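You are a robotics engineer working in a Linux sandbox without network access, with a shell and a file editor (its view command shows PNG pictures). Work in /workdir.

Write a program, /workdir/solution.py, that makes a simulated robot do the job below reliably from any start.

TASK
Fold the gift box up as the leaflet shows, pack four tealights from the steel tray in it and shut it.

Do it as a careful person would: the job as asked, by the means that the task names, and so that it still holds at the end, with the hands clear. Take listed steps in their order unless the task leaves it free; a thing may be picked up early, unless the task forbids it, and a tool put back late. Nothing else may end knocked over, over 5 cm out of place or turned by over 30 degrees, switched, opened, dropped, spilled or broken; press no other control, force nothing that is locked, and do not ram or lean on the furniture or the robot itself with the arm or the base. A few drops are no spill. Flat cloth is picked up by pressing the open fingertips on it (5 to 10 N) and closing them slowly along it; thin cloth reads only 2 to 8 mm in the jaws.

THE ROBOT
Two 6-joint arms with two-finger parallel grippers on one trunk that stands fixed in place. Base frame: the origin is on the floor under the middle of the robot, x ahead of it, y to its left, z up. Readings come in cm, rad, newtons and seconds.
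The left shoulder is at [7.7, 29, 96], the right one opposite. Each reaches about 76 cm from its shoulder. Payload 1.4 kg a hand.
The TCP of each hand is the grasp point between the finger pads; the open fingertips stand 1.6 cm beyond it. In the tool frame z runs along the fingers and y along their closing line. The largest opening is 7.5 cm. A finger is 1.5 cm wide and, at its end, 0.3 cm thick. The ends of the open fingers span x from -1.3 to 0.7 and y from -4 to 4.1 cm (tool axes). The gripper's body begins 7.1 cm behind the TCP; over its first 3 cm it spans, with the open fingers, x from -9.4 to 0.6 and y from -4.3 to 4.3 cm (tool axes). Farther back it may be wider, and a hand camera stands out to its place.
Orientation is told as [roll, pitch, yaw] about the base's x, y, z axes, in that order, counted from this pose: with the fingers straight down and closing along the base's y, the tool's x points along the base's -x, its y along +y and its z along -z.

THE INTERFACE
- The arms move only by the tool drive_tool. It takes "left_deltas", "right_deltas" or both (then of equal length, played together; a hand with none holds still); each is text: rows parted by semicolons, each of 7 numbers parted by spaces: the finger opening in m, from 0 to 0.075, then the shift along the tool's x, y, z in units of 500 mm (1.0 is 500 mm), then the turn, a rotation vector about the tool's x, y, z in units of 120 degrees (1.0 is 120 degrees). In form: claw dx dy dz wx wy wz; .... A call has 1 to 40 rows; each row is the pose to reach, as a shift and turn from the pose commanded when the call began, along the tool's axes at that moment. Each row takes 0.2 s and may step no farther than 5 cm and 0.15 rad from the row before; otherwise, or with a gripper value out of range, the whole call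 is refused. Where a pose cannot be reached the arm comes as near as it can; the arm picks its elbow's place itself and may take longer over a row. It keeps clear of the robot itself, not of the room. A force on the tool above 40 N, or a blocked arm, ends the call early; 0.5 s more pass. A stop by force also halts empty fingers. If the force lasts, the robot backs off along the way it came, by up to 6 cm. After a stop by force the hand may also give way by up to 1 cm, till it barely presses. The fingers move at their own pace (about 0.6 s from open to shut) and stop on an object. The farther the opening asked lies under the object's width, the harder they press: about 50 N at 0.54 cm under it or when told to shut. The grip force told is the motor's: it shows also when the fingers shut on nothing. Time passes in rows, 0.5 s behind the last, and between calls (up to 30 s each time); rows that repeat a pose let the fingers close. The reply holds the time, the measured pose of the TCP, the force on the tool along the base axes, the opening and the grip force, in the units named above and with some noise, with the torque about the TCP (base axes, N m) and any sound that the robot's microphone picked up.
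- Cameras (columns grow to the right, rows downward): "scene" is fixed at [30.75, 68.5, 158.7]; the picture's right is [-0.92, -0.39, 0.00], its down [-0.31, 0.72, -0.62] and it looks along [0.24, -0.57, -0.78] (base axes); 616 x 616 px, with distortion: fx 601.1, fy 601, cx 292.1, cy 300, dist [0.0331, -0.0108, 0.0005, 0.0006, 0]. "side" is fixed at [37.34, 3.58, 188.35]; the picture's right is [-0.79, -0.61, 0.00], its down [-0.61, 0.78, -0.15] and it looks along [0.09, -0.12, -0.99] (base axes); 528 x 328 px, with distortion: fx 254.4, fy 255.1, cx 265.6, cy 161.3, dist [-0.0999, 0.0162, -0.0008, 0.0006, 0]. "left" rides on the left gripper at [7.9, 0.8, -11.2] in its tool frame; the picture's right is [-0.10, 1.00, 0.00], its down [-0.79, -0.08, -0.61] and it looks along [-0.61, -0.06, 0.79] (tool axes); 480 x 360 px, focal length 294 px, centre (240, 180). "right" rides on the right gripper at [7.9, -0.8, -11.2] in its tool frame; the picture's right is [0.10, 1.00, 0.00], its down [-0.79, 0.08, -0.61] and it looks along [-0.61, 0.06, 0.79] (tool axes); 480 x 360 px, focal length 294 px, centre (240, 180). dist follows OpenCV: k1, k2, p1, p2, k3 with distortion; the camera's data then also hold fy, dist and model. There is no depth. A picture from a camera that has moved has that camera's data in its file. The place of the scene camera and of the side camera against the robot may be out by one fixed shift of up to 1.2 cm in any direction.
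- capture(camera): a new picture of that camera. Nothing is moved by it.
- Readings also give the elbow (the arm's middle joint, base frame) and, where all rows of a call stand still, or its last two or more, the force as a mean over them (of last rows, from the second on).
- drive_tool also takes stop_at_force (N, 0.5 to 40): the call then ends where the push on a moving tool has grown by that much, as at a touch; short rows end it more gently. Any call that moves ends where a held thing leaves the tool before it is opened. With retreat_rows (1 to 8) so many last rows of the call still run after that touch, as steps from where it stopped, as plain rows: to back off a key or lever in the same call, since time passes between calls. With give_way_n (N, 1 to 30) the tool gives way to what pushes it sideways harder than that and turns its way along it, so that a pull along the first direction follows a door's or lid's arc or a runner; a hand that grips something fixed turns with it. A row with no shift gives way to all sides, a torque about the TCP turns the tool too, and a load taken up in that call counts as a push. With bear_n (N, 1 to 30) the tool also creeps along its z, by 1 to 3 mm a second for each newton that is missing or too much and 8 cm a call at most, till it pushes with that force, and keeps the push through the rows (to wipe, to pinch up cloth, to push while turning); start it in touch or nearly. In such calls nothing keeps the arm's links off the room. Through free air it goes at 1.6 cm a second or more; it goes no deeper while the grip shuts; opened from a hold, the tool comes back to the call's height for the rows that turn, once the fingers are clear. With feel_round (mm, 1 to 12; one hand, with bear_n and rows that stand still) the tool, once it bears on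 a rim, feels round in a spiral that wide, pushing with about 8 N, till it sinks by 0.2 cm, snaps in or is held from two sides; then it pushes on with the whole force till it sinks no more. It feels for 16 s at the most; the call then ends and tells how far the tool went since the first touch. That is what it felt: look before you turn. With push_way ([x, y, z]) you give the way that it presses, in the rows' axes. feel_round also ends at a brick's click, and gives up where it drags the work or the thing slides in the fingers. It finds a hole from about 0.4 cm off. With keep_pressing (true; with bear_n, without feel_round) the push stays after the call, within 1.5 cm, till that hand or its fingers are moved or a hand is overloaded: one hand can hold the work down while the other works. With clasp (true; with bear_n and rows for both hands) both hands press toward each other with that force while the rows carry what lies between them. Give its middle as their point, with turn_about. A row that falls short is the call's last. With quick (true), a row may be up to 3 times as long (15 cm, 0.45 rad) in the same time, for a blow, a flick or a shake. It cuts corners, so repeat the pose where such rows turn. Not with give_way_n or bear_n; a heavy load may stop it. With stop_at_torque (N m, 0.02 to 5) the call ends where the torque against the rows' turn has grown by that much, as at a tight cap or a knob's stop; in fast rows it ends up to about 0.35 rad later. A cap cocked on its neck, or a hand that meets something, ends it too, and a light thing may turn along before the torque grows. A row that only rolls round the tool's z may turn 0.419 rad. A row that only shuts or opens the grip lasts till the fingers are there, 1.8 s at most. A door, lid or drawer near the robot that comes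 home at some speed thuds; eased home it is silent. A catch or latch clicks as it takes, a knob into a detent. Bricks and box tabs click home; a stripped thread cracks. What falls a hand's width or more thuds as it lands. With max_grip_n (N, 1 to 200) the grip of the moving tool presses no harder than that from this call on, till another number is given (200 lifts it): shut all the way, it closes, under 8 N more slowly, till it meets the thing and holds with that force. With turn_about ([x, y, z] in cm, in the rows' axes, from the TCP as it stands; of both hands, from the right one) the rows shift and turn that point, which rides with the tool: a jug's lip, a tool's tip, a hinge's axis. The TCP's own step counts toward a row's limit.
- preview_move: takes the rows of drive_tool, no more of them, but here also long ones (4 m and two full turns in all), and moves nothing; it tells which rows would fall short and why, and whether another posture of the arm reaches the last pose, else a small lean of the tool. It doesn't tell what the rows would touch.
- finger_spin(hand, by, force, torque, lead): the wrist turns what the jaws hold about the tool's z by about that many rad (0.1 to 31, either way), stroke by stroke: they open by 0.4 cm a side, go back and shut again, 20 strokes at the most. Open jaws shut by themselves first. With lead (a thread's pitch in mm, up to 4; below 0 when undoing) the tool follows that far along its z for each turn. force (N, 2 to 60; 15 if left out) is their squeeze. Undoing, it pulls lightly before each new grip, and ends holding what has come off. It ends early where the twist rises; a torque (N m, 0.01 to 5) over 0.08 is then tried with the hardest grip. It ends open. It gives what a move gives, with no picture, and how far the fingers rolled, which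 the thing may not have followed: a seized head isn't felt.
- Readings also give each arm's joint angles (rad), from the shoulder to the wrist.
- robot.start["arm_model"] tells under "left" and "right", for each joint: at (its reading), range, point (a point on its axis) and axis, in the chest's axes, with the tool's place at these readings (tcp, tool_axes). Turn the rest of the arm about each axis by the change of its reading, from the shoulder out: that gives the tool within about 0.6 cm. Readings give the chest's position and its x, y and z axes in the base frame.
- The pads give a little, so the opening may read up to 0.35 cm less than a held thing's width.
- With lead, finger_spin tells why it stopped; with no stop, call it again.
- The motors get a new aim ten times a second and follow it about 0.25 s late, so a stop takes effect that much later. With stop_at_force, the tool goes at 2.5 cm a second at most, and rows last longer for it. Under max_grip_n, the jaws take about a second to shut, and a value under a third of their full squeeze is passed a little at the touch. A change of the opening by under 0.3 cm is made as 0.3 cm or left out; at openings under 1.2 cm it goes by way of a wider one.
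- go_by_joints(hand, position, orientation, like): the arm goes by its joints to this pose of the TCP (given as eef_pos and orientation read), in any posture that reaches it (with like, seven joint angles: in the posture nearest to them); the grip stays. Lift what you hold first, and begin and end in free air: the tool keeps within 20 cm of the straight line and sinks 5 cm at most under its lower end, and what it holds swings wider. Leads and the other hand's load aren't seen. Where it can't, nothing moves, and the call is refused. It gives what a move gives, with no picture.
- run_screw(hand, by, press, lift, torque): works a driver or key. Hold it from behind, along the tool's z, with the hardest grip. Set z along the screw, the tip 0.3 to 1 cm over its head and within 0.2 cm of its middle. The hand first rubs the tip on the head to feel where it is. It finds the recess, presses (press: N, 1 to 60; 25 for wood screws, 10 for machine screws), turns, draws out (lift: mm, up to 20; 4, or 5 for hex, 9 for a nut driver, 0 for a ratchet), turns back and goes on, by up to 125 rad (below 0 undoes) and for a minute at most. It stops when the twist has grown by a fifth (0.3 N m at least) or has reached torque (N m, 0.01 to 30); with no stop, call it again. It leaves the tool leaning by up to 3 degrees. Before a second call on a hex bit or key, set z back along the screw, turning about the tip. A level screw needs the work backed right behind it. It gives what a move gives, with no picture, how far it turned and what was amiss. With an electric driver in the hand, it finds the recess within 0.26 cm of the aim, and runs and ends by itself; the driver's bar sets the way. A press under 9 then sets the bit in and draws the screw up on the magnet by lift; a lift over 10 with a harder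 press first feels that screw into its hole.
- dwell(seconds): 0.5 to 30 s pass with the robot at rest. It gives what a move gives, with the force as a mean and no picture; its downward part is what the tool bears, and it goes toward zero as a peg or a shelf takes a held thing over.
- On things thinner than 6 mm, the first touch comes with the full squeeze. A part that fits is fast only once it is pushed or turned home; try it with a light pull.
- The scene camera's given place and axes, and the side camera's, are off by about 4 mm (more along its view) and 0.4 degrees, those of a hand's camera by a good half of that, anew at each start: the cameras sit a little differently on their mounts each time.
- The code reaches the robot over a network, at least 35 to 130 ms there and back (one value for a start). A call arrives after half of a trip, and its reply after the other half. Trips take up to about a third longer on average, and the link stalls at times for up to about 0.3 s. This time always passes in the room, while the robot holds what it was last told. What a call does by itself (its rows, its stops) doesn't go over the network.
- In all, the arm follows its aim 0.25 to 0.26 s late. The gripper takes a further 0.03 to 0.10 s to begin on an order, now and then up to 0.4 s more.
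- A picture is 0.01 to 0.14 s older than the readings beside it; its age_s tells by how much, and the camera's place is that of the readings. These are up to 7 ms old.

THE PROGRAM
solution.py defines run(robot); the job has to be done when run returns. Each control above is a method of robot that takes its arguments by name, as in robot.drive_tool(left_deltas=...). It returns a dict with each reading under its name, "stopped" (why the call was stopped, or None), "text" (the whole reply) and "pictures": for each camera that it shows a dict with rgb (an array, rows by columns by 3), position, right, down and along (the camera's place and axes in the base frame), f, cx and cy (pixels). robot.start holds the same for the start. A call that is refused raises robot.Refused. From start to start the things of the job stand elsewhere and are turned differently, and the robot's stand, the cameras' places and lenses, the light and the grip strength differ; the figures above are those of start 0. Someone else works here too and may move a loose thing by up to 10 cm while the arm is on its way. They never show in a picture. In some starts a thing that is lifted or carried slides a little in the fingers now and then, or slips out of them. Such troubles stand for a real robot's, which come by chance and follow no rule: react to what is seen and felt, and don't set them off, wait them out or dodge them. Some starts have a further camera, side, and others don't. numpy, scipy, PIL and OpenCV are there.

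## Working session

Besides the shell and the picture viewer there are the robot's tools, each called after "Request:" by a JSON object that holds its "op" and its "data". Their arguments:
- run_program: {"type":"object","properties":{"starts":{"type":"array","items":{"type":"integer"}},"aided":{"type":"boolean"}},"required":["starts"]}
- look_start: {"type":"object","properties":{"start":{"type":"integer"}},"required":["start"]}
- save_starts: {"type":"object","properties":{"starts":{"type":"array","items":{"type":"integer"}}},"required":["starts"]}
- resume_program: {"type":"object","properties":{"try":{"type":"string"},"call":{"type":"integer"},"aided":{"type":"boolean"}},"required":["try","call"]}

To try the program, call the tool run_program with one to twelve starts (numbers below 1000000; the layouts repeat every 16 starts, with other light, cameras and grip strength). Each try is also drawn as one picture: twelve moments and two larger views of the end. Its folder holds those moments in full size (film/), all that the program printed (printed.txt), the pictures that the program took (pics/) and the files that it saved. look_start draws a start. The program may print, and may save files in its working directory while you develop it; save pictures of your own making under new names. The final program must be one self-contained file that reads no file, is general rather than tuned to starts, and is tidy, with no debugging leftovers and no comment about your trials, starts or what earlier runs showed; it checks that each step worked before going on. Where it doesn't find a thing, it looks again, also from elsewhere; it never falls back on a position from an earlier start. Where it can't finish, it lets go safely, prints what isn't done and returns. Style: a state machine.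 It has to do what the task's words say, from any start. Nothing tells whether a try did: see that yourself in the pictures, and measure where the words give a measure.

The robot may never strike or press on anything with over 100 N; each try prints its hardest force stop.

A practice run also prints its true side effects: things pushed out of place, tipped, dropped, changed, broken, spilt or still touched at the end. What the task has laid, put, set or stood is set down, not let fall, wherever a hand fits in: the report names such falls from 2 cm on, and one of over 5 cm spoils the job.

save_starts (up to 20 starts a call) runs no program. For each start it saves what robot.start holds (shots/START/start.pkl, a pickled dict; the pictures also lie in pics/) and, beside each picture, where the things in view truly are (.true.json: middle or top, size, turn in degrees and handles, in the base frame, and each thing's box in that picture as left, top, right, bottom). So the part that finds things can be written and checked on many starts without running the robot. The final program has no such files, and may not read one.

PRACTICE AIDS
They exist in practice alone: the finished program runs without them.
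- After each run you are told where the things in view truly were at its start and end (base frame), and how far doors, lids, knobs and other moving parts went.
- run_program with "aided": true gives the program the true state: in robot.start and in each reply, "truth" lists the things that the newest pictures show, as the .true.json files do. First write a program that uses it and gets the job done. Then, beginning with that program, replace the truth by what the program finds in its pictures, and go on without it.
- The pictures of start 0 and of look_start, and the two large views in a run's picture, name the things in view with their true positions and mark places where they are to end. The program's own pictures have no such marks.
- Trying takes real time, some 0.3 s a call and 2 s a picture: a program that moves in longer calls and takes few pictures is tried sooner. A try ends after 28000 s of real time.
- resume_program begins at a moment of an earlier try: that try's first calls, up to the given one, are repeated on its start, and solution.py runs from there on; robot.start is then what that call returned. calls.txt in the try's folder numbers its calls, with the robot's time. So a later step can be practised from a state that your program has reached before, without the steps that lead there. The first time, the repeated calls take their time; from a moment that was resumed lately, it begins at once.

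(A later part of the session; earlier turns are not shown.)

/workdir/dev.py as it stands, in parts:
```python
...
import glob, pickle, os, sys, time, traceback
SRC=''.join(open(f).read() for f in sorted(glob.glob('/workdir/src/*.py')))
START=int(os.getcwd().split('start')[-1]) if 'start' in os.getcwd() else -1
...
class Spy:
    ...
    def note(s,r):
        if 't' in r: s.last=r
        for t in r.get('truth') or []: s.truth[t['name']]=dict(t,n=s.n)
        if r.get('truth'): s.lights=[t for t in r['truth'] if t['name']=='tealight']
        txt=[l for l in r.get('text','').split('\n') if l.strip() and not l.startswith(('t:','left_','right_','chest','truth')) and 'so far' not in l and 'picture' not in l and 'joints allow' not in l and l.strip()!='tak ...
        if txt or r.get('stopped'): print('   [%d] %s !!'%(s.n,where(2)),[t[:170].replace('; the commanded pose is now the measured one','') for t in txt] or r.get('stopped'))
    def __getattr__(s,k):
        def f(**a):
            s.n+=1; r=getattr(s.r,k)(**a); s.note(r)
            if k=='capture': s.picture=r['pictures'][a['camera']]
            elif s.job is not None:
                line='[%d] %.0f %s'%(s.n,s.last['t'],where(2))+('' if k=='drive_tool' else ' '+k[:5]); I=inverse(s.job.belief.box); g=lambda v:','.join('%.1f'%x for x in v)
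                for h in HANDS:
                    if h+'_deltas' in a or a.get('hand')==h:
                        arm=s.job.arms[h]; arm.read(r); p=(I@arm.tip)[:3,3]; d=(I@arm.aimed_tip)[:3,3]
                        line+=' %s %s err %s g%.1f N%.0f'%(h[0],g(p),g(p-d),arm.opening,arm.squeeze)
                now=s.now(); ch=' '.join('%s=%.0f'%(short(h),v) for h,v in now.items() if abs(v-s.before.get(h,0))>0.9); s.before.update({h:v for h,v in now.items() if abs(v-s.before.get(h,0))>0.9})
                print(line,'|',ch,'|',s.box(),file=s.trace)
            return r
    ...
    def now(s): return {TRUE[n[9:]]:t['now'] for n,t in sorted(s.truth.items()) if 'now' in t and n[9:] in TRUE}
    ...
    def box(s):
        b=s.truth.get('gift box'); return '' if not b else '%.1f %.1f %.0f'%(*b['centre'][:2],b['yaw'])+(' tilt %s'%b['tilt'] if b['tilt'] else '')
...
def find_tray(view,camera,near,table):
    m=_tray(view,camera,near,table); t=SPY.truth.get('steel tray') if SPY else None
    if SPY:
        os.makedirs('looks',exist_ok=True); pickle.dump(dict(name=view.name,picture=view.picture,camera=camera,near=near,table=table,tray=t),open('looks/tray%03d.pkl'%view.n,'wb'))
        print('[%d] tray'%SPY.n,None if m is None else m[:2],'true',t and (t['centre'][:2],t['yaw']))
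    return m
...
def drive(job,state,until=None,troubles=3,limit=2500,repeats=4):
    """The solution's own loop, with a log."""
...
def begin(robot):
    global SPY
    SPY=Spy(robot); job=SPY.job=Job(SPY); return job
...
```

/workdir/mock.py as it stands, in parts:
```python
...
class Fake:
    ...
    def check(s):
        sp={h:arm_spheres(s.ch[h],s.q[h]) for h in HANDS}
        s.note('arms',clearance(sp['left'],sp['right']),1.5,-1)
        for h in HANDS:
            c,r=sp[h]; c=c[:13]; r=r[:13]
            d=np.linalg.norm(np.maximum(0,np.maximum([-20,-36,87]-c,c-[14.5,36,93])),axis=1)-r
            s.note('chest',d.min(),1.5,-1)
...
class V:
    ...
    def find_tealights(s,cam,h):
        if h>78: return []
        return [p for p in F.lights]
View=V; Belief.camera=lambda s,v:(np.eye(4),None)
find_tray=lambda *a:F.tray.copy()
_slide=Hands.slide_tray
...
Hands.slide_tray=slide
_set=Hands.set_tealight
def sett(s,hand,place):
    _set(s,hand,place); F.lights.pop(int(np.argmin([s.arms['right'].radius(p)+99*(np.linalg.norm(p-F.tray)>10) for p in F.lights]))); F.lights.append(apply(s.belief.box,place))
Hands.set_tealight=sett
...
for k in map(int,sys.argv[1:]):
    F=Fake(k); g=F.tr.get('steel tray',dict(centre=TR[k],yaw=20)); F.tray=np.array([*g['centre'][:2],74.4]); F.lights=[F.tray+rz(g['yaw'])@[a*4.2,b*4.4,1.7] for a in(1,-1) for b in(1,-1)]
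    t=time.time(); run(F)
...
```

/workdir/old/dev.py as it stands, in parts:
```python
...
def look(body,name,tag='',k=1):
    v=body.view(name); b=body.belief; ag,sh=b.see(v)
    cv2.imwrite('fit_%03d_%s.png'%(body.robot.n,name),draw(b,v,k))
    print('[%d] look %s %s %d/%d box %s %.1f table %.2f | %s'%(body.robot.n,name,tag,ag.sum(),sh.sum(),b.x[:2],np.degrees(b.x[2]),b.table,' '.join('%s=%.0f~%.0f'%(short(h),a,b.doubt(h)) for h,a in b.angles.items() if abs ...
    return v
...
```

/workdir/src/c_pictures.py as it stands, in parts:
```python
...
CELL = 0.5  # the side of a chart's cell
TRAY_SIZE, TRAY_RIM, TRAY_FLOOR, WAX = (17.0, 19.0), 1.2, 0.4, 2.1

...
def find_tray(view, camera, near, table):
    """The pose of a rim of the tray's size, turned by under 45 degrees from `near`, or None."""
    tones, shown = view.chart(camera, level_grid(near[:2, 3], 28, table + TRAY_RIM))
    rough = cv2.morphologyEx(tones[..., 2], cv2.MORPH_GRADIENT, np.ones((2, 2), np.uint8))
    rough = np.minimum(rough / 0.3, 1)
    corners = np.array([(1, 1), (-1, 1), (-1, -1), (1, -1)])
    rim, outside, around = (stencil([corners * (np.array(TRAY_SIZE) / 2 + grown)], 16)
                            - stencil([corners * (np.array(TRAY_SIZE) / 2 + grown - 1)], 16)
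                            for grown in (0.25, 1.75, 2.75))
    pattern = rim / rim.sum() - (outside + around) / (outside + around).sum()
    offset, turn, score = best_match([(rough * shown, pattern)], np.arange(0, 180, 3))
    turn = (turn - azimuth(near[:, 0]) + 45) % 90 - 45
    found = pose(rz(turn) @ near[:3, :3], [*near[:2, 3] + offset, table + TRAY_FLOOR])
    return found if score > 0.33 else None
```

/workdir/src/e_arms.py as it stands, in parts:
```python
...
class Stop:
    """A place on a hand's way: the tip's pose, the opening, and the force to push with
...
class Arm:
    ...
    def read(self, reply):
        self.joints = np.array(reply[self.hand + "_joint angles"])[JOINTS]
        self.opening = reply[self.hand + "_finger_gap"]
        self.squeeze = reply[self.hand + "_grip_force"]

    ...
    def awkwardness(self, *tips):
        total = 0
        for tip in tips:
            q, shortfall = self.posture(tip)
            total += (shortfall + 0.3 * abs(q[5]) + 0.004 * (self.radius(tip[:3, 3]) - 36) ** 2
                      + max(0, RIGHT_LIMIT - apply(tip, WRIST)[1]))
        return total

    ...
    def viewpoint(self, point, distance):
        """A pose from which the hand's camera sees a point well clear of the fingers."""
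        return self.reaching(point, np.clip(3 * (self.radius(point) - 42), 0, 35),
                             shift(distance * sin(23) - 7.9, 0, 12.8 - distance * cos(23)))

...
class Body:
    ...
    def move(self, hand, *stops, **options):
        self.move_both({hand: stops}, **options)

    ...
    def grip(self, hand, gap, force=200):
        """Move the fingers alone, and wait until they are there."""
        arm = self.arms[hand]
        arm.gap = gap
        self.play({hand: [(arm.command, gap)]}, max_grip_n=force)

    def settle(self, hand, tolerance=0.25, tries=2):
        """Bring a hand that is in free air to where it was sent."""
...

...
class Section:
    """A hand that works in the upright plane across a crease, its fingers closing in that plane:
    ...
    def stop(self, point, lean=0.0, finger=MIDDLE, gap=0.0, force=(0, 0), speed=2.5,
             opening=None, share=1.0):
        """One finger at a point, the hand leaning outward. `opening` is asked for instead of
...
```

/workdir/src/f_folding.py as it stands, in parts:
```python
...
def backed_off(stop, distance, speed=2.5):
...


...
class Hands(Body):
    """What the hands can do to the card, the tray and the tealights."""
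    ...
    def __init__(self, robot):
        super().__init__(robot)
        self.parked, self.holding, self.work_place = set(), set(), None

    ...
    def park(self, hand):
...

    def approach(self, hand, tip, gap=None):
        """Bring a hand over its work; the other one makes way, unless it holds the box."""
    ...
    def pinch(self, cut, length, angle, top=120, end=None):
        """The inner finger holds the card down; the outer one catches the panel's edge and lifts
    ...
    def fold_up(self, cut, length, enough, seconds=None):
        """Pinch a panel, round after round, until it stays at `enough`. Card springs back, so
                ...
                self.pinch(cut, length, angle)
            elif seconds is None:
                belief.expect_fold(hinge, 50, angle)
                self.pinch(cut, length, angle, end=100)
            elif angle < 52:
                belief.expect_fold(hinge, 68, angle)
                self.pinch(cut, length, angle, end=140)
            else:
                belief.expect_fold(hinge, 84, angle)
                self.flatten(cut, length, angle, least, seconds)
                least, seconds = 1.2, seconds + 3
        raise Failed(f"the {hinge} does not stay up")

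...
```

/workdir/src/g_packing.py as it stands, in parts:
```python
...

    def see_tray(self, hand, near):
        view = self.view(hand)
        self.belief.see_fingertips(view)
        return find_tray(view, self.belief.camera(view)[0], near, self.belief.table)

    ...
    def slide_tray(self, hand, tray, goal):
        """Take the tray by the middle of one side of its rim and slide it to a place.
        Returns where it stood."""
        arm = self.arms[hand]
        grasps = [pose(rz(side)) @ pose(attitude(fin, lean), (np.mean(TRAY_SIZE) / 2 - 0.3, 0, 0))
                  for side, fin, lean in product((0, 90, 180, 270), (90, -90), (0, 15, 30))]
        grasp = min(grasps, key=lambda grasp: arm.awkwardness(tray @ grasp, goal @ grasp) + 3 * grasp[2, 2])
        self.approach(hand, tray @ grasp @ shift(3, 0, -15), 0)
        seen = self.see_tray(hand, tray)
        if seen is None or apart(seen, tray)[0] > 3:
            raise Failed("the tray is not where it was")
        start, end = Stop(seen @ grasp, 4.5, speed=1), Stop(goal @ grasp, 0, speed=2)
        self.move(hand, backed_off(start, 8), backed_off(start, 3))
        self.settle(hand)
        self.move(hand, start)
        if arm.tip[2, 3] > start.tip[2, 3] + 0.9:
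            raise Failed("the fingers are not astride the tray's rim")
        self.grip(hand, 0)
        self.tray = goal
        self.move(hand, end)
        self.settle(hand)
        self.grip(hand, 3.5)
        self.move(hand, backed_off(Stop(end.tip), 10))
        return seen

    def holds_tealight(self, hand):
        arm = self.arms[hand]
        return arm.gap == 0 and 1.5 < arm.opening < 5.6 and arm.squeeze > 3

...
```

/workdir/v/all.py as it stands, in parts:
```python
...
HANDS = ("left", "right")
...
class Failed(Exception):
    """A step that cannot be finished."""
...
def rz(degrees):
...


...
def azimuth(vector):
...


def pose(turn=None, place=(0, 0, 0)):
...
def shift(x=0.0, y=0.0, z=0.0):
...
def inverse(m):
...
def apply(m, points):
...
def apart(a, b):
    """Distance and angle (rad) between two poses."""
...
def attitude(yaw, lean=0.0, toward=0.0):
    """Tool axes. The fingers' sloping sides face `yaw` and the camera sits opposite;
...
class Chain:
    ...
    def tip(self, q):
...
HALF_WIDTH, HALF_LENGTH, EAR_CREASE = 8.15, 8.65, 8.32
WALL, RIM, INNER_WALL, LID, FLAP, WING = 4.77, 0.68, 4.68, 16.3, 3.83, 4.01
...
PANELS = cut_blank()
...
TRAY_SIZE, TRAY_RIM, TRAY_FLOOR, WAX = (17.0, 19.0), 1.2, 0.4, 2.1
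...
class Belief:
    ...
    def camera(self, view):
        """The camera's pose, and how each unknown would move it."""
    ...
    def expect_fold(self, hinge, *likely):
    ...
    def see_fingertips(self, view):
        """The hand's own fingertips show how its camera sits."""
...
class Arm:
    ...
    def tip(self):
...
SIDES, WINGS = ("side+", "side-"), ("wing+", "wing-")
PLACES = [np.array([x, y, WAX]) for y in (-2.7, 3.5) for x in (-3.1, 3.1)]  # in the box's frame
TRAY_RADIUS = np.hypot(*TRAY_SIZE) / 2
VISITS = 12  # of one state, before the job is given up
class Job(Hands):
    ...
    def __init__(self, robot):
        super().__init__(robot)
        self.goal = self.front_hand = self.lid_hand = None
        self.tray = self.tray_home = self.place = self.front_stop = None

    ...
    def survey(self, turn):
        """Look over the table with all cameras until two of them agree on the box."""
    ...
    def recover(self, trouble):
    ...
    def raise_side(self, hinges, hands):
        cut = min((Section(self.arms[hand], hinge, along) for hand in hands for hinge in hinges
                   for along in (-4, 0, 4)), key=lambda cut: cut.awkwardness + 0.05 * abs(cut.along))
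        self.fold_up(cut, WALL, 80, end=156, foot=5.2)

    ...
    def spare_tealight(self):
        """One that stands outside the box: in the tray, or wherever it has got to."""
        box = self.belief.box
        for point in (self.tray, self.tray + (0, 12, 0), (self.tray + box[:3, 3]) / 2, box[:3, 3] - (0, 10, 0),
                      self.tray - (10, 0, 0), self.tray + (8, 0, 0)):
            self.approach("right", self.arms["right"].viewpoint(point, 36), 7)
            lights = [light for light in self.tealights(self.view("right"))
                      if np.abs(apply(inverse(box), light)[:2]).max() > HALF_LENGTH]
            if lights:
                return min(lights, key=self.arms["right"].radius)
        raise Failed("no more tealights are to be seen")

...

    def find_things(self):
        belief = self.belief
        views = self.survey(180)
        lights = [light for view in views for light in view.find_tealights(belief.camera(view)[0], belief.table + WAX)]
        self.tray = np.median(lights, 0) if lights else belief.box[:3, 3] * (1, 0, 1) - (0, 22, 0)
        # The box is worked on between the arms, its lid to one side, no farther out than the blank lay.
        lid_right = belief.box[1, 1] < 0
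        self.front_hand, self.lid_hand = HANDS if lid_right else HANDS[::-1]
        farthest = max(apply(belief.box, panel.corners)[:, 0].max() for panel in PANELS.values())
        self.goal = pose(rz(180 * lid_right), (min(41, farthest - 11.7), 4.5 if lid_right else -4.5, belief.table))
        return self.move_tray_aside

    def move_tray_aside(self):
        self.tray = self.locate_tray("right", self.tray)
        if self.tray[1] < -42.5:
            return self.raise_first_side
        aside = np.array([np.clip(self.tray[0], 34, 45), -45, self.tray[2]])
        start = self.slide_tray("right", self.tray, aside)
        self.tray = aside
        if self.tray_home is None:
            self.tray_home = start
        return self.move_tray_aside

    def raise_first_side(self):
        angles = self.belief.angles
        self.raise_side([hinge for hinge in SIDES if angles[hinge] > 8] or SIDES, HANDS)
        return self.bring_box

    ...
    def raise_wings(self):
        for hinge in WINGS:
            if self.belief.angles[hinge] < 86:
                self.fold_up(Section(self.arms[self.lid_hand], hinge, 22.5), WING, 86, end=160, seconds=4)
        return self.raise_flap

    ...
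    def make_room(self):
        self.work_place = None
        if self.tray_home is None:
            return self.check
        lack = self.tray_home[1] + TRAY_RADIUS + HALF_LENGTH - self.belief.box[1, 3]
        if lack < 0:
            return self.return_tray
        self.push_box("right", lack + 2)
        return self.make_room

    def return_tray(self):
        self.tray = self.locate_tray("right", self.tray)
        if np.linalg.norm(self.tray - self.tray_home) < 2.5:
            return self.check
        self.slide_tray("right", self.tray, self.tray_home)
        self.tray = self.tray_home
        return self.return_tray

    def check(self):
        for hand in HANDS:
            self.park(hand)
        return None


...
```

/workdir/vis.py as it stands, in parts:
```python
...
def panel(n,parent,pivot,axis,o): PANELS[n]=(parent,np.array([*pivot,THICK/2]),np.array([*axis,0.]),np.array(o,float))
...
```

```bash
cd /workdir && cat > ed.py <<'EOF'
def sub(path,old,new,count=1):
    path='/workdir/'+(path if '.' in path else 'src/'+{'a':'a_geometry','b':'b_box','c':'c_pictures','d':'d_belief','e':'e_arms','f':'f_folding','g':'g_packing','h':'h_job'}[path]+'.py')
    s=open(path).read(); assert old in s,(path,old[:80]); open(path,'w').write(s.replace(old,new,count))
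def swap(path,start,end,new):
    path='/workdir/'+(path if '.' in path else 'src/'+{'a':'a_geometry','b':'b_box','c':'c_pictures','d':'d_belief','e':'e_arms','f':'f_folding','g':'g_packing','h':'h_job'}[path]+'.py')
    s=open(path).read(); a=s.index(start); b=len(s) if end is None else s.index(end,a+1); open(path,'w').write(s[:a]+new+s[b:])
EOF
python3 - <<'EOF'
from ed import *
swap('g','    def see_tray(self','    def holds_tealight(self','''    def see_tray(self, hand):
        """Whether the tray shows in the hand's camera, near where it is believed to be."""
        view = self.view(hand)
        self.belief.see_fingertips(view)
        found = find_tray(view, self.belief.camera(view)[0], self.tray, self.belief.table)
        if found is not None:
            self.tray = found
        return found is not None

    def locate_tray(self, hand):
        """Look at the tray from above, if need be from several sides."""
        for aside in ((0, 0, 0), (0, 8, 0), (0, -8, 0), (-7, 0, 0)):
            self.approach(hand, self.arms[hand].viewpoint(self.tray[:3, 3] + aside, 40), 0)
            if self.see_tray(hand):
                return
        raise Failed("the tray is not to be seen")

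    def slide_tray(self, hand, goal):
        """Take the tray by the middle of one side of its rim and slide it to a place."""
        arm, tray = self.arms[hand], self.tray
        grasps = [pose(rz(side)) @ pose(attitude(fin, lean), (np.mean(TRAY_SIZE) / 2 - 0.3, 0, 0))
                  for side, fin, lean in product((0, 90, 180, 270), (90, -90), (0, 15, 30))]
        grasp = min(grasps, key=lambda grasp: arm.awkwardness(tray @ grasp, goal @ grasp) + 3 * grasp[2, 2])
        self.approach(hand, tray @ grasp @ shift(3, 0, -15), 0)
        if not self.see_tray(hand) or apart(self.tray, tray)[0] > 3:
            raise Failed("the tray is not where it was")
        start, end = Stop(self.tray @ grasp, 4.5, speed=1), Stop(goal @ grasp, 0, speed=2)
        self.move(hand, backed_off(start, 8), backed_off(start, 3))
        self.settle(hand)
        self.move(hand, start)
        if arm.tip[2, 3] > start.tip[2, 3] + 0.9:
            raise Failed("the fingers are not astride the tray's rim")
        self.grip(hand, 0)
        if self.tray_home is None:
            self.tray_home = self.tray
        try:
            self.move(hand, end)
            self.settle(hand)
        finally:
            self.tray = arm.tip @ inverse(grasp)
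        self.grip(hand, 3.5)
        self.move(hand, backed_off(Stop(end.tip), 10))

''')
sub('c','''    turn = (turn - azimuth(near[:, 0]) + 45) % 90 - 45
    found = pose(rz(turn) @ near[:3, :3], [*near[:2, 3] + offset, table + TRAY_FLOOR])
''','''    turn += 90 * round((azimuth(near[:, 0]) - turn) / 90)
    found = pose(rz(turn), [*near[:2, 3] + offset, table + TRAY_FLOOR])
''')
sub('f','self.parked, self.holding, self.work_place = set(), set(), None','self.parked, self.holding = set(), set()\n        self.work_place = self.tray = self.tray_home = None')
sub('h','self.tray = self.tray_home = self.place = self.front_stop = None','self.place = self.front_stop = None')
swap('h','    def find_things(self','    def raise_first_side(self','''    def find_things(self):
        belief = self.belief
        self.park("right")
        views = self.survey(180)
        lights = [light for view in views for light in view.find_tealights(belief.camera(view)[0], belief.table + WAX)]
        self.tray = shift(*np.median(lights, 0)) if lights else shift(belief.box[0, 3], -22, belief.table)
        # The box is worked on between the arms, its lid to one side, no farther out than the blank lay.
        lid_right = belief.box[1, 1] < 0
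        self.front_hand, self.lid_hand = HANDS if lid_right else HANDS[::-1]
        farthest = max(apply(belief.box, panel.corners)[:, 0].max() for panel in PANELS.values())
        self.goal = pose(rz(180 * lid_right), (min(41, farthest - 11.7), 6 if lid_right else -4.5, belief.table))
        return self.move_tray_aside

    def move_tray_aside(self):
        self.locate_tray("right")
        x, _, z = self.tray[:3, 3]
        aside = pose(rz(90 * round(azimuth(self.tray[:, 0]) / 90)), (np.clip(x, 34, 45), TRAY_ASIDE, z))
        if self.tray[1, 3] + TRAY_HALF * np.abs(self.tray[1, :2]).sum() < TRAY_ASIDE + TRAY_HALF + 1.5:
            return self.raise_first_side
        self.slide_tray("right", aside)
        return self.move_tray_aside

''')
sub('h','TRAY_RADIUS = np.hypot(*TRAY_SIZE) / 2','TRAY_ASIDE = -39.5  # the y at which the tray is clear of the blank')
sub('c','TRAY_SIZE, TRAY_RIM, TRAY_FLOOR, WAX = (17.0, 19.0), 1.2, 0.4, 2.1','TRAY_SIZE, TRAY_HALF, TRAY_RIM, TRAY_FLOOR, WAX = (17.0, 19.0), 9.0, 1.2, 0.4, 2.1')
sub('g','np.mean(TRAY_SIZE) / 2 - 0.3','TRAY_HALF - 0.3')
sub('h','''        box = self.belief.box
        for point in (self.tray, self.tray + (0, 12, 0), (self.tray + box[:3, 3]) / 2, box[:3, 3] - (0, 10, 0),
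                      self.tray - (10, 0, 0), self.tray + (8, 0, 0)):''','''        box, tray = self.belief.box, self.tray[:3, 3]
        for point in (tray, tray + (0, 12, 0), (tray + box[:3, 3]) / 2, box[:3, 3] - (0, 10, 0),
                      tray - (10, 0, 0), tray + (8, 0, 0)):''')
sub('h','lack = self.tray_home[1] + TRAY_RADIUS + HALF_LENGTH - self.belief.box[1, 3]','''edge = self.tray_home[1, 3] + TRAY_HALF * np.abs(self.tray_home[1, :2]).sum()
        lack = edge + 2 + HALF_LENGTH - self.belief.box[1, 3]''')
swap('h','    def return_tray(self','    def check(self','''    def return_tray(self):
        self.locate_tray("right")
        distance, angle = apart(self.tray, self.tray_home)
        if distance < 2.5 and np.degrees(angle) < 12:
            return self.check
        self.slide_tray("right", self.tray_home)
        return self.return_tray

''')
sub('h','self.fold_up(cut, WALL, 80, end=156, foot=5.2)','self.fold_up(cut, WALL, 79, seconds=1)')
sub('h','WING, 86, end=160, seconds=4)','WING, 86, seconds=4)')
sub('dev.py',"None if m is None else m[:2],","None if m is None else '%.1f %.1f %.0f'%(*m[:2,3],azimuth(m[:,0])),")
swap('mock.py','find_tray=lambda','_set=Hands','''def find_tray(view,cam,near,table):
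    t=azimuth(F.tray[:,0]); t+=90*round((azimuth(near[:,0])-t)/90); return pose(rz(t),F.tray[:3,3])
_slide=Hands.slide_tray
def slide(s,hand,goal):
    t=s.tray; _slide(s,hand,goal); M=goal@inverse(t); F.lights=[apply(M,p) if np.linalg.norm(p-F.tray[:3,3])<10 else p for p in F.lights]; F.tray=M@F.tray
Hands.slide_tray=slide
''')
sub('mock.py','np.linalg.norm(p-F.tray)>10','np.linalg.norm(p-F.tray[:3,3])>10')
sub('mock.py',"F.tray=np.array([*g['centre'][:2],74.4]); F.lights=[F.tray+rz(g['yaw'])@[a*4.2,b*4.4,1.7]","F.tray=pose(rz(g['yaw']),[*g['centre'][:2],74.4]); F.lights=[apply(F.tray,[a*4.2,b*4.4,1.7])")
sub('mock.py',"        for h in HANDS:\n            c,r=sp[h]","        if s.n>0: s.note('wrist_y',apply(s.ch['right'].tip(s.q['right']),WRIST)[1],-38.7,-1)\n        for h in HANDS:\n            c,r=sp[h]")
EOF
python3 mock.py 5 12 2 2>&1 | cut -c1-170
```

```text
   trouble the wing+ does not stay up
   trouble the wing+ does not stay up
   trouble the wing+ does not stay up
   trouble the wing+ does not stay up
   trouble the wing+ does not stay up
   trouble the wing+ does not stay up
   trouble the wing+ does not stay up
   trouble the wing+ does not stay up
   trouble the wing+ does not stay up
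   trouble the wing+ does not stay up
   trouble the wing+ does not stay up
Not done: raise wings and what follows (the wing+ does not stay up).
== layout 5 calls 1106 pics 168 robot s 3812 cpu 19 goal [37.8  6. ]
     bring_box/carry {'short_deg': 7.8}
     fold_back_ears/fold_ear {'arms': 1.4}
   trouble the wing+ does not stay up
   trouble the wing+ does not stay up
   trouble the wing+ does not stay up
   trouble the wing+ does not stay up
   trouble the wing+ does not stay up
   trouble the wing+ does not stay up
   trouble the wing+ does not stay up
   trouble the wing+ does not stay up
   trouble the wing+ does not stay up
   trouble the wing+ does not stay up
   trouble the wing+ does not stay up
Not done: raise wings and what follows (the wing+ does not stay up).
== layout 12 calls 1106 pics 168 robot s 3812 cpu 18 goal [41.  6.]
     fold_back_ears/fold_ear {'arms': 1.4}
   trouble the wing+ does not stay up
   trouble the wing+ does not stay up
   trouble the wing+ does not stay up
   trouble the wing+ does not stay up
   trouble the wing+ does not stay up
   trouble the wing+ does not stay up
   trouble the wing+ does not stay up
   trouble the wing+ does not stay up
   trouble the wing+ does not stay up
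   trouble the wing+ does not stay up
   trouble the wing+ does not stay up
Not done: raise wings and what follows (the wing+ does not stay up).
== layout 2 calls 1107 pics 168 robot s 3806 cpu 18 goal [34.7 -4.5]
     bring_box/carry {'short_deg': 6.1}
     raise_front_wall/sweep_front {'wrist_y': -38.8}
     fold_back_ears/fold_ear {'arms': 1.4}
{'find_things': 5, 'move_tray_aside': 17, 'raise_first_side': 44, 'bring_box': 12, 'raise_second_side': 45, 'fold_front_ears': 50, 'raise_front_wall': 34, 'roll_front_wal
```

```bash
cd /workdir && python3 - <<'EOF'
from ed import *
sub('f','belief.expect_fold(hinge, 84, angle)','belief.expect_fold(hinge, 87, angle)')
EOF
python3 mock.py 5 12 2 13 9 1 2>&1 | cut -c1-170
```

```text
Done.
== layout 5 calls 436 pics 82 robot s 646 cpu 7 goal [37.8  6. ]
     bring_box/carry {'short_deg': 5.3}
     fold_back_ears/fold_ear {'arms': 1.4}
     pack/take_tealight {'chest': -1.8, 'wrist_y': -39.5}
     pack/take_tealight/grip {'wrist_y': -39.5}
     pack/set_tealight {'wrist_y': -39.6}
     raise_lid/lift_by_wing {'short_cm': 3.0, 'short_deg': 29.0}
     raise_lid/sweep_lid {'wrist_y': -39.2}
     shut_lid/close_lid {'wrist_y': -40.0}
Done.
== layout 12 calls 436 pics 82 robot s 647 cpu 7 goal [41.  6.]
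     fold_back_ears/fold_ear {'arms': 1.4}
     pack/take_tealight {'wrist_y': -39.5}
     pack/take_tealight/grip {'wrist_y': -39.5}
     pack/set_tealight {'wrist_y': -39.5}
     raise_lid/lift_by_wing {'short_deg': 14.0}
     raise_lid/sweep_lid {'wrist_y': -39.2}
     shut_lid/close_lid {'wrist_y': -40.0}
Done.
== layout 2 calls 432 pics 80 robot s 627 cpu 6 goal [34.7 -4.5]
     bring_box/carry {'short_cm': 0.8, 'short_deg': 10.9}
     raise_front_wall/sweep_front {'wrist_y': -38.8}
     fold_back_ears/fold_ear {'arms': 1.5}
     pack/take_tealight {'chest': -2.2, 'wrist_y': -39.3}
     pack/set_tealight {'chest': 0.9, 'wrist_y': -39.5}
     pack/take_tealight/grip {'wrist_y': -39.3}
     raise_lid/lift_by_wing {'short_deg': 20.1}
Done.
== layout 13 calls 437 pics 82 robot s 658 cpu 8 goal [41.  -4.5]
     raise_front_wall/sweep_front {'wrist_y': -38.8}
     fold_back_ears/fold_ear {'arms': 1.4}
     pack/take_tealight {'wrist_y': -39.5}
     pack/take_tealight/grip {'wrist_y': -39.5}
     pack/set_tealight {'wrist_y': -39.5}
     raise_lid/lift_by_wing {'short_deg': 11.9}
Done.
== layout 9 calls 431 pics 80 robot s 634 cpu 7 goal [41.  6.]
     move_tray_aside/slide_tray/approach {'short_cm': 0.9, 'short_deg': 4.1}
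     fold_back_ears/fold_ear {'arms': 1.4}
     pack/take_tealight {'wrist_y': -39.5}
     pack/take_tealight/grip {'wrist_y': -39.5}
     pack/set_tealight {'wrist_y': -39.5}
     raise_lid/lift_by_wing {'short_deg': 13.9}
     raise_lid/sweep_lid {'wrist_y': -39.2}
     shut_lid/close_lid {'wrist_y': -40.0}
     return_tray/slide_tray {'short_deg': 4.5}
Done.
== layout 1 calls 436 pics 82 robot s 649 cpu 7 goal [41.  6.]
     move_tray_aside/locate_tray/approach {'short_deg': 5.5}
     bring_box/carry {'short_deg': 5.3}
     fold_front_ears/hold_for_front/hold_floor {'short_cm': 0.7, 'short_deg': 10.4}
     pack/take_tealight {'wrist_y': -39.3}
     pack/take_tealight/grip {'wrist_y': -39.3}
     pack/set_tealight {'wrist_y': -39.4}
     raise_lid/lift_by_wing {'short_deg': 26.1}
     raise_lid/sweep_lid {'wrist_y': -40.1}
     shut_lid/close_lid {'wrist_y': -40.8}
{'find_things': 5, 'move_tray_aside': 21, 'raise_first_side': 45, 'bring_box': 13, 'raise_second_side': 46, 'fold_front_ears': 50, 'raise_front_wall': 34, 'roll_front_wal
```

```bash
cd /workdir && python3 - <<'EOF'
from ed import *
sub('h','np.clip(x, 34, 45)','np.clip(x, 39, 45)')
EOF
cat > solution.py <<'EOF'
import sys; sys.path.insert(0,'/workdir')
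import dev
from dev import *
def run(robot):
    job=dev.begin(robot); dev.drive(job,job.find_things,until='raise_first_side'); spy=job.robot
    cut=min((Section(job.arms[h],hinge,al) for h in HANDS for hinge in SIDES for al in(-4,0,4)),key=lambda c:c.awkwardness+0.05*abs(c.along))
    hand=cut.arm.hand; job.approach(hand,cut.stop((-1,14)).tip); job.look(hand); job.move(hand,cut.stop(job.HOVER,gap=7.5))
    _rel=Hands.release; res=[]
    def rel(s,cut,foot,lean):
        s.view(hand); res.append('%s: g%.1f s%.0f foot %.1f %.2f trim %.1f'%(list(dev.NICK.values()),cut.arm.opening,spy.now()[cut.hinge],*foot,cut.trim)); _rel(s,cut,foot,lean)
    Hands.release=rel
    for share,inw,grip in((0.4,0,16),(0.4,5,16),(0.4,0,9),(0,0,16),(0,5,12),(0.7,3,12),(-0.3,3,9),(0.4,0,24)):
        dev.NICK.update({'share':share,'in':inw,'grip':grip})
        try:
            job.belief.expect_fold(cut.hinge,0); job.look(hand); job.pinch(cut,WALL,0,top=16)
        except Failed as e: res.append(str(e)[:80]); job.recover(e); job.move(hand,cut.stop(job.HOVER,gap=7.5))
    print('RES',cut.hinge,cut.along,cut.yaw,hand); print('\n'.join('RES '+r for r in res))
EOF
```

```text
(no output)
```

Request:
{"op": "run_program", "data": {"starts": [14,5,2,12], "aided": true}}

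```text
start 14: the program ran to its end; ended at 132 s after 98 calls; force stops 0; side effects: gift tray was pushed out of place; picture: runs/067_start14/film.png
truly, at the start (base frame, cm): gift box middle [46.1, 42.2, 74.1], turned 170.0 degrees; tealight middle [47.8, -9.2, 75.4], turned 147.0 degrees; gift box inside top [46.1, 42.1, 74.3], turned 170.0 degrees; tealight middle [36.0, -12.3, 75.4], turned -153.0 degrees; tealight middle [42.8, -16.8, 75.4], turned -173.0 degrees; tealight middle [40.9, -4.8, 75.4], turned 167.0 degrees; gift box right lid wing middle [33.0, 22.2, 74.1], turned to 0.0 degrees (shut 90.0, open 0.0); gift box right back ear middle [33.9, 33.1, 74.1], turned to 0.0 degrees (shut 90.0, open 0.0); gift box lid middle [42.5, 20.9, 74.1], turned to 0.0 degrees (shut 90.0, open 0.0); gift box back wall middle [44.3, 31.3, 74.1], turned to -0.0 degrees (shut 90.0, open 0.0); gift box lid flap middle [40.8, 11.0, 74.1], turned to 0.0 degrees (shut 90.0, open 0.0); gift box right side middle [35.7, 44.0, 74.1], turned to 0.0 degrees (shut 90.0, open 0.0); gift box left lid wing middle [51.9, 19.0, 74.1], turned to 0.0 degrees (shut 90.0, open 0.0); leaflet middle [43.0, -59.4, 125.3], turned -180.0 degrees; gift box left back ear middle [54.7, 29.6, 74.1], turned to 0.0 degrees (shut 90.0, open 0.0); steel tray middle [41.9, -10.8, 74.6], turned -33.0 degrees
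truly, at the end (base frame, cm): gift box middle [45.6, 42.6, 74.2], turned 171.0 degrees; tealight middle [46.1, -34.8, 75.4], turned -180.0 degrees; gift box inside top [45.6, 42.4, 74.3], turned 171.0 degrees; tealight middle [37.8, -43.7, 75.4], turned -121.0 degrees; tealight middle [46.0, -43.8, 75.4], turned -141.0 degrees; tealight middle [37.8, -34.8, 75.4], turned -160.0 degrees; gift box right side middle [35.2, 44.3, 74.4], turned to 4.8 degrees (shut 90.0, open 0.0); gift box right back ear middle [33.5, 33.4, 74.4], turned to 0.0 degrees (shut 90.0, open 0.0); gift box right front ear middle [37.1, 55.4, 74.4], turned to 0.0 degrees (shut 90.0, open 0.0); gift box front wall middle [47.4, 53.5, 74.2], turned to 0.3 degrees (shut 90.0, open 0.0); gift box back wall middle [43.8, 31.6, 74.2], turned to 0.0 degrees (shut 90.0, open 0.0); gift box wall top middle [47.9, 56.2, 74.2], turned to -0.0 degrees (shut 90.0, open 0.0); gift box inner wall middle [48.3, 58.9, 74.2], turned to -0.0 degrees (shut 90.0, open 0.0); gift box left side middle [56.1, 40.9, 74.2], turned to 0.0 degrees (shut 90.0, open 0.0); gift box right lid wing middle [32.6, 22.5, 74.2], turned to 0.0 degrees (shut 90.0, open 0.0); gift box left back ear middle [54.3, 30.0, 74.2], turned to 0.0 degrees (shut 90.0, open 0.0)
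truly, parts that move: gift box right lid wing turns from 90 (shut) to 0 (open) degrees: 0 at the start, 0 to 0 on the way, 0 at the end; gift box right back ear turns from 90 (shut) to 0 (open) degrees: 0 at the start, 0 to 0 on the way, 0 at the end; gift box lid turns from 90 (shut) to 0 (open) degrees: 0 at the start, 0 to 0 on the way, 0 at the end; gift box back wall turns from 90 (shut) to 0 (open) degrees: -0 at the start, -0 to -0 on the way, 0 at the end; gift box lid flap turns from 90 (shut) to 0 (open) degrees: 0 at the start, 0 to 0 on the way, 0 at the end; gift box right side turns from 90 (shut) to 0 (open) degrees: 0 at the start, 0 to 19.5 on the way, 4.8 at the end; gift box left lid wing turns from 90 (shut) to 0 (open) degrees: 0 at the start, 0 to 0 on the way, 0 at the end; gift box left back ear turns from 90 (shut) to 0 (open) degrees: 0 at the start, 0 to 0 on the way, 0 at the end

start 5: the program ran to its end; ended at 123 s after 94 calls; force stops 0; side effects: gift tray was pushed out of place; picture: runs/067_start5/film.png
truly, at the start (base frame, cm): gift box middle [29.9, 38.0, 74.1], turned -162.0 degrees; tealight middle [34.6, -19.3, 75.4], turned 21.0 degrees; gift box inside top [29.9, 37.8, 74.3], turned -162.0 degrees; tealight middle [42.3, -16.4, 75.4], turned 41.0 degrees; tealight middle [39.1, -8.0, 75.4], turned 81.0 degrees; tealight middle [31.4, -10.9, 75.4], turned 61.0 degrees; steel tray middle [36.9, -13.6, 74.6], turned -159.0 degrees; gift box lid flap middle [39.9, 7.9, 74.1], turned to 0.0 degrees (shut 90.0, open 0.0); gift box right lid wing middle [27.8, 14.2, 74.1], turned to 0.0 degrees (shut 90.0, open 0.0); gift box right back ear middle [23.4, 24.2, 74.1], turned to 0.0 degrees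 (shut 90.0, open 0.0); gift box back wall middle [33.4, 27.5, 74.1], turned to -0.0 degrees (shut 90.0, open 0.0); gift box lid middle [36.7, 17.5, 74.1], turned to 0.0 degrees (shut 90.0, open 0.0); gift box right side middle [19.9, 34.7, 74.1], turned to 0.0 degrees (shut 90.0, open 0.0); gift box left lid wing middle [45.9, 20.2, 74.1], turned to 0.0 degrees (shut 90.0, open 0.0); gift box left back ear middle [43.4, 30.9, 74.1], turned to 0.0 degrees (shut 90.0, open 0.0); gift box left side middle [39.9, 41.4, 74.1], turned to 0.0 degrees (shut 90.0, open 0.0)
truly, at the end (base frame, cm): gift box middle [26.0, 36.2, 74.2], turned -162.0 degrees; tealight middle [36.1, -44.9, 75.4], turned -1.0 degrees; gift box inside top [26.1, 36.0, 74.3], turned -162.0 degrees; tealight middle [44.2, -45.1, 75.4], turned 18.0 degrees; tealight middle [44.4, -36.0, 75.4], turned 58.0 degrees; tealight middle [36.3, -35.9, 75.4], turned 40.0 degrees; gift box left side middle [36.0, 39.5, 74.4], turned to 6.4 degrees (shut 90.0, open 0.0); gift box left front ear middle [32.5, 50.2, 74.4], turned to -0.0 degrees (shut 90.0, open 0.0); gift box left back ear middle [39.5, 29.1, 74.4], turned to 0.0 degrees (shut 90.0, open 0.0); gift box front wall middle [22.5, 46.7, 74.2], turned to 0.3 degrees (shut 90.0, open 0.0); gift box back wall middle [29.5, 25.7, 74.1], turned to -0.0 degrees (shut 90.0, open 0.0); gift box wall top middle [21.6, 49.3, 74.2], turned to -0.0 degrees (shut 90.0, open 0.0); gift box inner wall middle [20.8, 51.9, 74.2], turned to -0.0 degrees (shut 90.0, open 0.0); gift box right side middle [16.0, 32.9, 74.2], turned to 0.0 degrees (shut 90.0, open 0.0); gift box left lid wing middle [42.0, 18.4, 74.2], turned to 0.0 degrees (shut 90.0, open 0.0);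 gift box right front ear middle [12.4, 43.5, 74.2], turned to 0.0 degrees (shut 90.0, open 0.0)
truly, parts that move: gift box lid flap turns from 90 (shut) to 0 (open) degrees: 0 at the start, 0 to 0 on the way, 0 at the end; gift box right lid wing turns from 90 (shut) to 0 (open) degrees: 0 at the start, 0 to 0 on the way, 0 at the end; gift box right back ear turns from 90 (shut) to 0 (open) degrees: 0 at the start, 0 to 0 on the way, 0 at the end; gift box back wall turns from 90 (shut) to 0 (open) degrees: -0 at the start, -0 to -0 on the way, -0 at the end; gift box lid turns from 90 (shut) to 0 (open) degrees: 0 at the start, 0 to 0 on the way, 0 at the end; gift box right side turns from 90 (shut) to 0 (open) degrees: 0 at the start, 0 to 0 on the way, 0 at the end; gift box left lid wing turns from 90 (shut) to 0 (open) degrees: 0 at the start, 0 to 0 on the way, 0 at the end; gift box left back ear turns from 90 (shut) to 0 (open) degrees: 0 at the start, 0 to 0 on the way, 0 at the end

start 2: the program ran to its end; ended at 126 s after 96 calls; force stops 0; side effects: gift tray was pushed out of place; picture: runs/067_start2/film.png
truly, at the start (base frame, cm): gift box middle [32.5, 18.7, 74.1], turned 6.0 degrees; tealight middle [30.2, -35.4, 75.4], turned 116.0 degrees; gift box inside top [32.5, 18.9, 74.3], turned 6.0 degrees; tealight middle [38.9, -37.6, 75.4], turned 76.0 degrees; tealight middle [40.9, -29.6, 75.4], turned 96.0 degrees; tealight middle [32.2, -27.4, 75.4], turned 136.0 degrees; steel tray middle [35.5, -32.5, 74.6], turned -104.0 degrees; gift box inner wall middle [34.3, 2.3, 74.1], turned to 0.0 degrees (shut 90.0, open 0.0); gift box left front ear middle [23.3, 6.4, 74.1], turned to -0.0 degrees (shut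 90.0, open 0.0); gift box wall top middle [34.0, 5.0, 74.1], turned to -0.0 degrees (shut 90.0, open 0.0); gift box front wall middle [33.7, 7.7, 74.1], turned to -0.0 degrees (shut 90.0, open 0.0); gift box left side middle [22.0, 17.6, 74.1], turned to -0.0 degrees (shut 90.0, open 0.0); gift box right front ear middle [44.3, 8.7, 74.1], turned to -0.0 degrees (shut 90.0, open 0.0); gift box right side middle [43.0, 19.9, 74.1], turned to 0.0 degrees (shut 90.0, open 0.0); leaflet middle [61.3, 8.7, 87.3], turned -106.0 degrees; gift box left back ear middle [20.8, 28.5, 74.1], turned to 0.0 degrees (shut 90.0, open 0.0)
truly, at the end (base frame, cm): gift box middle [32.2, 18.7, 74.2], turned 6.0 degrees; tealight middle [34.8, -42.9, 75.4], turned 129.0 degrees; gift box inside top [32.1, 18.9, 74.3], turned 6.0 degrees; tealight middle [43.8, -43.0, 75.4], turned 89.0 degrees; tealight middle [44.0, -34.9, 75.4], turned 109.0 degrees; tealight middle [35.0, -34.7, 75.4], turned 149.0 degrees; gift box right side middle [42.7, 19.7, 74.5], turned to 8.5 degrees (shut 90.0, open 0.0); gift box right back ear middle [41.6, 30.7, 74.5], turned to 0.0 degrees (shut 90.0, open 0.0); gift box right front ear middle [43.7, 8.5, 74.5], turned to -0.0 degrees (shut 90.0, open 0.0); gift box back wall middle [31.1, 29.7, 74.2], turned to -0.0 degrees (shut 90.0, open 0.0); gift box front wall middle [33.2, 7.7, 74.2], turned to 0.1 degrees (shut 90.0, open 0.0); gift box wall top middle [33.5, 5.0, 74.2], turned to -0.0 degrees (shut 90.0, open 0.0); leaflet middle [61.3, 8.7, 87.3], turned -106.0 degrees; gift box inner wall middle [33.8, 2.3, 74.2], turned to -0.0 degrees (shut 90.0, open 0.0); gift box left side middle [21.6, 17.7, 74.2], turned to 0.1 degrees (shut 90.0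, open 0.0); gift box right lid wing middle [39.5, 41.5, 74.2], turned to 0.0 degrees (shut 90.0, open 0.0)
truly, parts that move: gift box inner wall turns from 90 (shut) to 0 (open) degrees: 0 at the start, 0 to 0 on the way, -0 at the end; gift box left front ear turns from 90 (shut) to 0 (open) degrees: -0 at the start, -0 to -0 on the way, -0 at the end; gift box wall top turns from 90 (shut) to 0 (open) degrees: -0 at the start, -0 to -0 on the way, -0 at the end; gift box front wall turns from 90 (shut) to 0 (open) degrees: -0 at the start, -0 to 0.1 on the way, 0.1 at the end; gift box left side turns from 90 (shut) to 0 (open) degrees: -0 at the start, -0 to 0.1 on the way, 0.1 at the end; gift box right front ear turns from 90 (shut) to 0 (open) degrees: -0 at the start, -0 to -0 on the way, -0 at the end; gift box right side turns from 90 (shut) to 0 (open) degrees: 0 at the start, 0 to 25.9 on the way, 8.5 at the end; gift box left back ear turns from 90 (shut) to 0 (open) degrees: 0 at the start, 0 to 0 on the way, 0 at the end

start 12: the program ran to its end; ended at 132 s after 102 calls; force stops 0; side effects: gift tray was pushed out of place; picture: runs/067_start12/film.png
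truly, at the start (base frame, cm): gift box middle [49.8, 35.0, 74.1], turned -169.0 degrees; tealight middle [51.5, -17.9, 75.4], turned -92.0 degrees; gift box inside top [49.9, 34.8, 74.3], turned -169.0 degrees; tealight middle [58.7, -14.0, 75.4], turned -112.0 degrees; tealight middle [47.3, -10.0, 75.4], turned -132.0 degrees; tealight middle [54.5, -6.1, 75.4], turned -152.0 degrees; gift box right back ear middle [41.6, 22.2, 74.1], turned to 0.0 degrees (shut 90.0, open 0.0); gift box right lid wing middle [44.7, 11.6, 74.1], turned to 0.0 degrees (shut 90.0, open 0.0); gift box right side middle [39.5, 33.0, 74.1], turned to 0.0 degrees (shut 90.0, open 0.0); gift box back wall middle [52.0, 24.1, 74.1], turned to -0.0 degrees (shut 90.0, open 0.0); gift box lid middle [54.0, 13.8, 74.1], turned to 0.0 degrees (shut 90.0, open 0.0); gift box right front ear middle [37.3, 44.0, 74.1], turned to -0.0 degrees (shut 90.0, open 0.0); steel tray middle [53.0, -12.0, 74.6], turned 28.0 degrees; gift box lid flap middle [55.9, 3.9, 74.1], turned to 0.0 degrees (shut 90.0, open 0.0); gift box front wall middle [47.7, 45.9, 74.1], turned to -0.0 degrees (shut 90.0, open 0.0); gift box left back ear middle [62.3, 26.2, 74.1], turned to 0.0 degrees (shut 90.0, open 0.0)
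truly, at the end (base frame, cm): gift box middle [49.7, 35.3, 74.1], turned -169.0 degrees; tealight middle [40.9, -43.8, 75.4], turned -120.0 degrees; gift box inside top [49.7, 35.1, 74.3], turned -169.0 degrees; tealight middle [49.1, -43.8, 75.4], turned -140.0 degrees; tealight middle [40.8, -34.8, 75.4], turned -160.0 degrees; tealight middle [49.0, -34.7, 75.4], turned -180.0 degrees; gift box right side middle [39.3, 33.3, 74.2], turned to 0.0 degrees (shut 90.0, open 0.0); gift box right front ear middle [37.2, 44.3, 74.2], turned to 0.1 degrees (shut 90.0, open 0.0); gift box back wall middle [51.8, 24.4, 74.2], turned to 0.0 degrees (shut 90.0, open 0.0); gift box front wall middle [47.6, 46.1, 74.2], turned to 0.0 degrees (shut 90.0, open 0.0); gift box wall top middle [47.1, 48.8, 74.2], turned to -0.0 degrees (shut 90.0, open 0.0); gift box inner wall middle [46.6, 51.5, 74.2], turned to -0.0 degrees (shut 90.0, open 0.0); gift box left side middle [60.1, 37.3, 74.2], turned to 0.0 degrees (shut 90.0, open 0.0); gift box right lid wing middle [44.5, 11.9, 74.2], turned to 0.2 degrees (shut 90.0, open 0.0); gift box left back ear middle [62.1, 26.4, 74.2], turned to 0.0 degrees (shut 90.0, open 0.0); gift box left front ear middle [57.9, 48.3, 74.2], turned to 0.0 degrees (shut 90.0, open 0.0)
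truly, parts that move: gift box right back ear turns from 90 (shut) to 0 (open) degrees: 0 at the start, 0 to 0.2 on the way, 0.2 at the end; gift box right lid wing turns from 90 (shut) to 0 (open) degrees: 0 at the start, 0 to 0.2 on the way, 0.2 at the end; gift box right side turns from 90 (shut) to 0 (open) degrees: 0 at the start, 0 to 1.4 on the way, 0 at the end; gift box back wall turns from 90 (shut) to 0 (open) degrees: -0 at the start, -0 to 0.1 on the way, 0 at the end; gift box lid turns from 90 (shut) to 0 (open) degrees: 0 at the start, 0 to 0 on the way, 0 at the end; gift box right front ear turns from 90 (shut) to 0 (open) degrees: -0 at the start, -0 to 0.1 on the way, 0.1 at the end; gift box lid flap turns from 90 (shut) to 0 (open) degrees: 0 at the start, 0 to 0 on the way, 0 at the end; gift box front wall turns from 90 (shut) to 0 (open) degrees: -0 at the start, -0 to 0.1 on the way, 0 at the end
```

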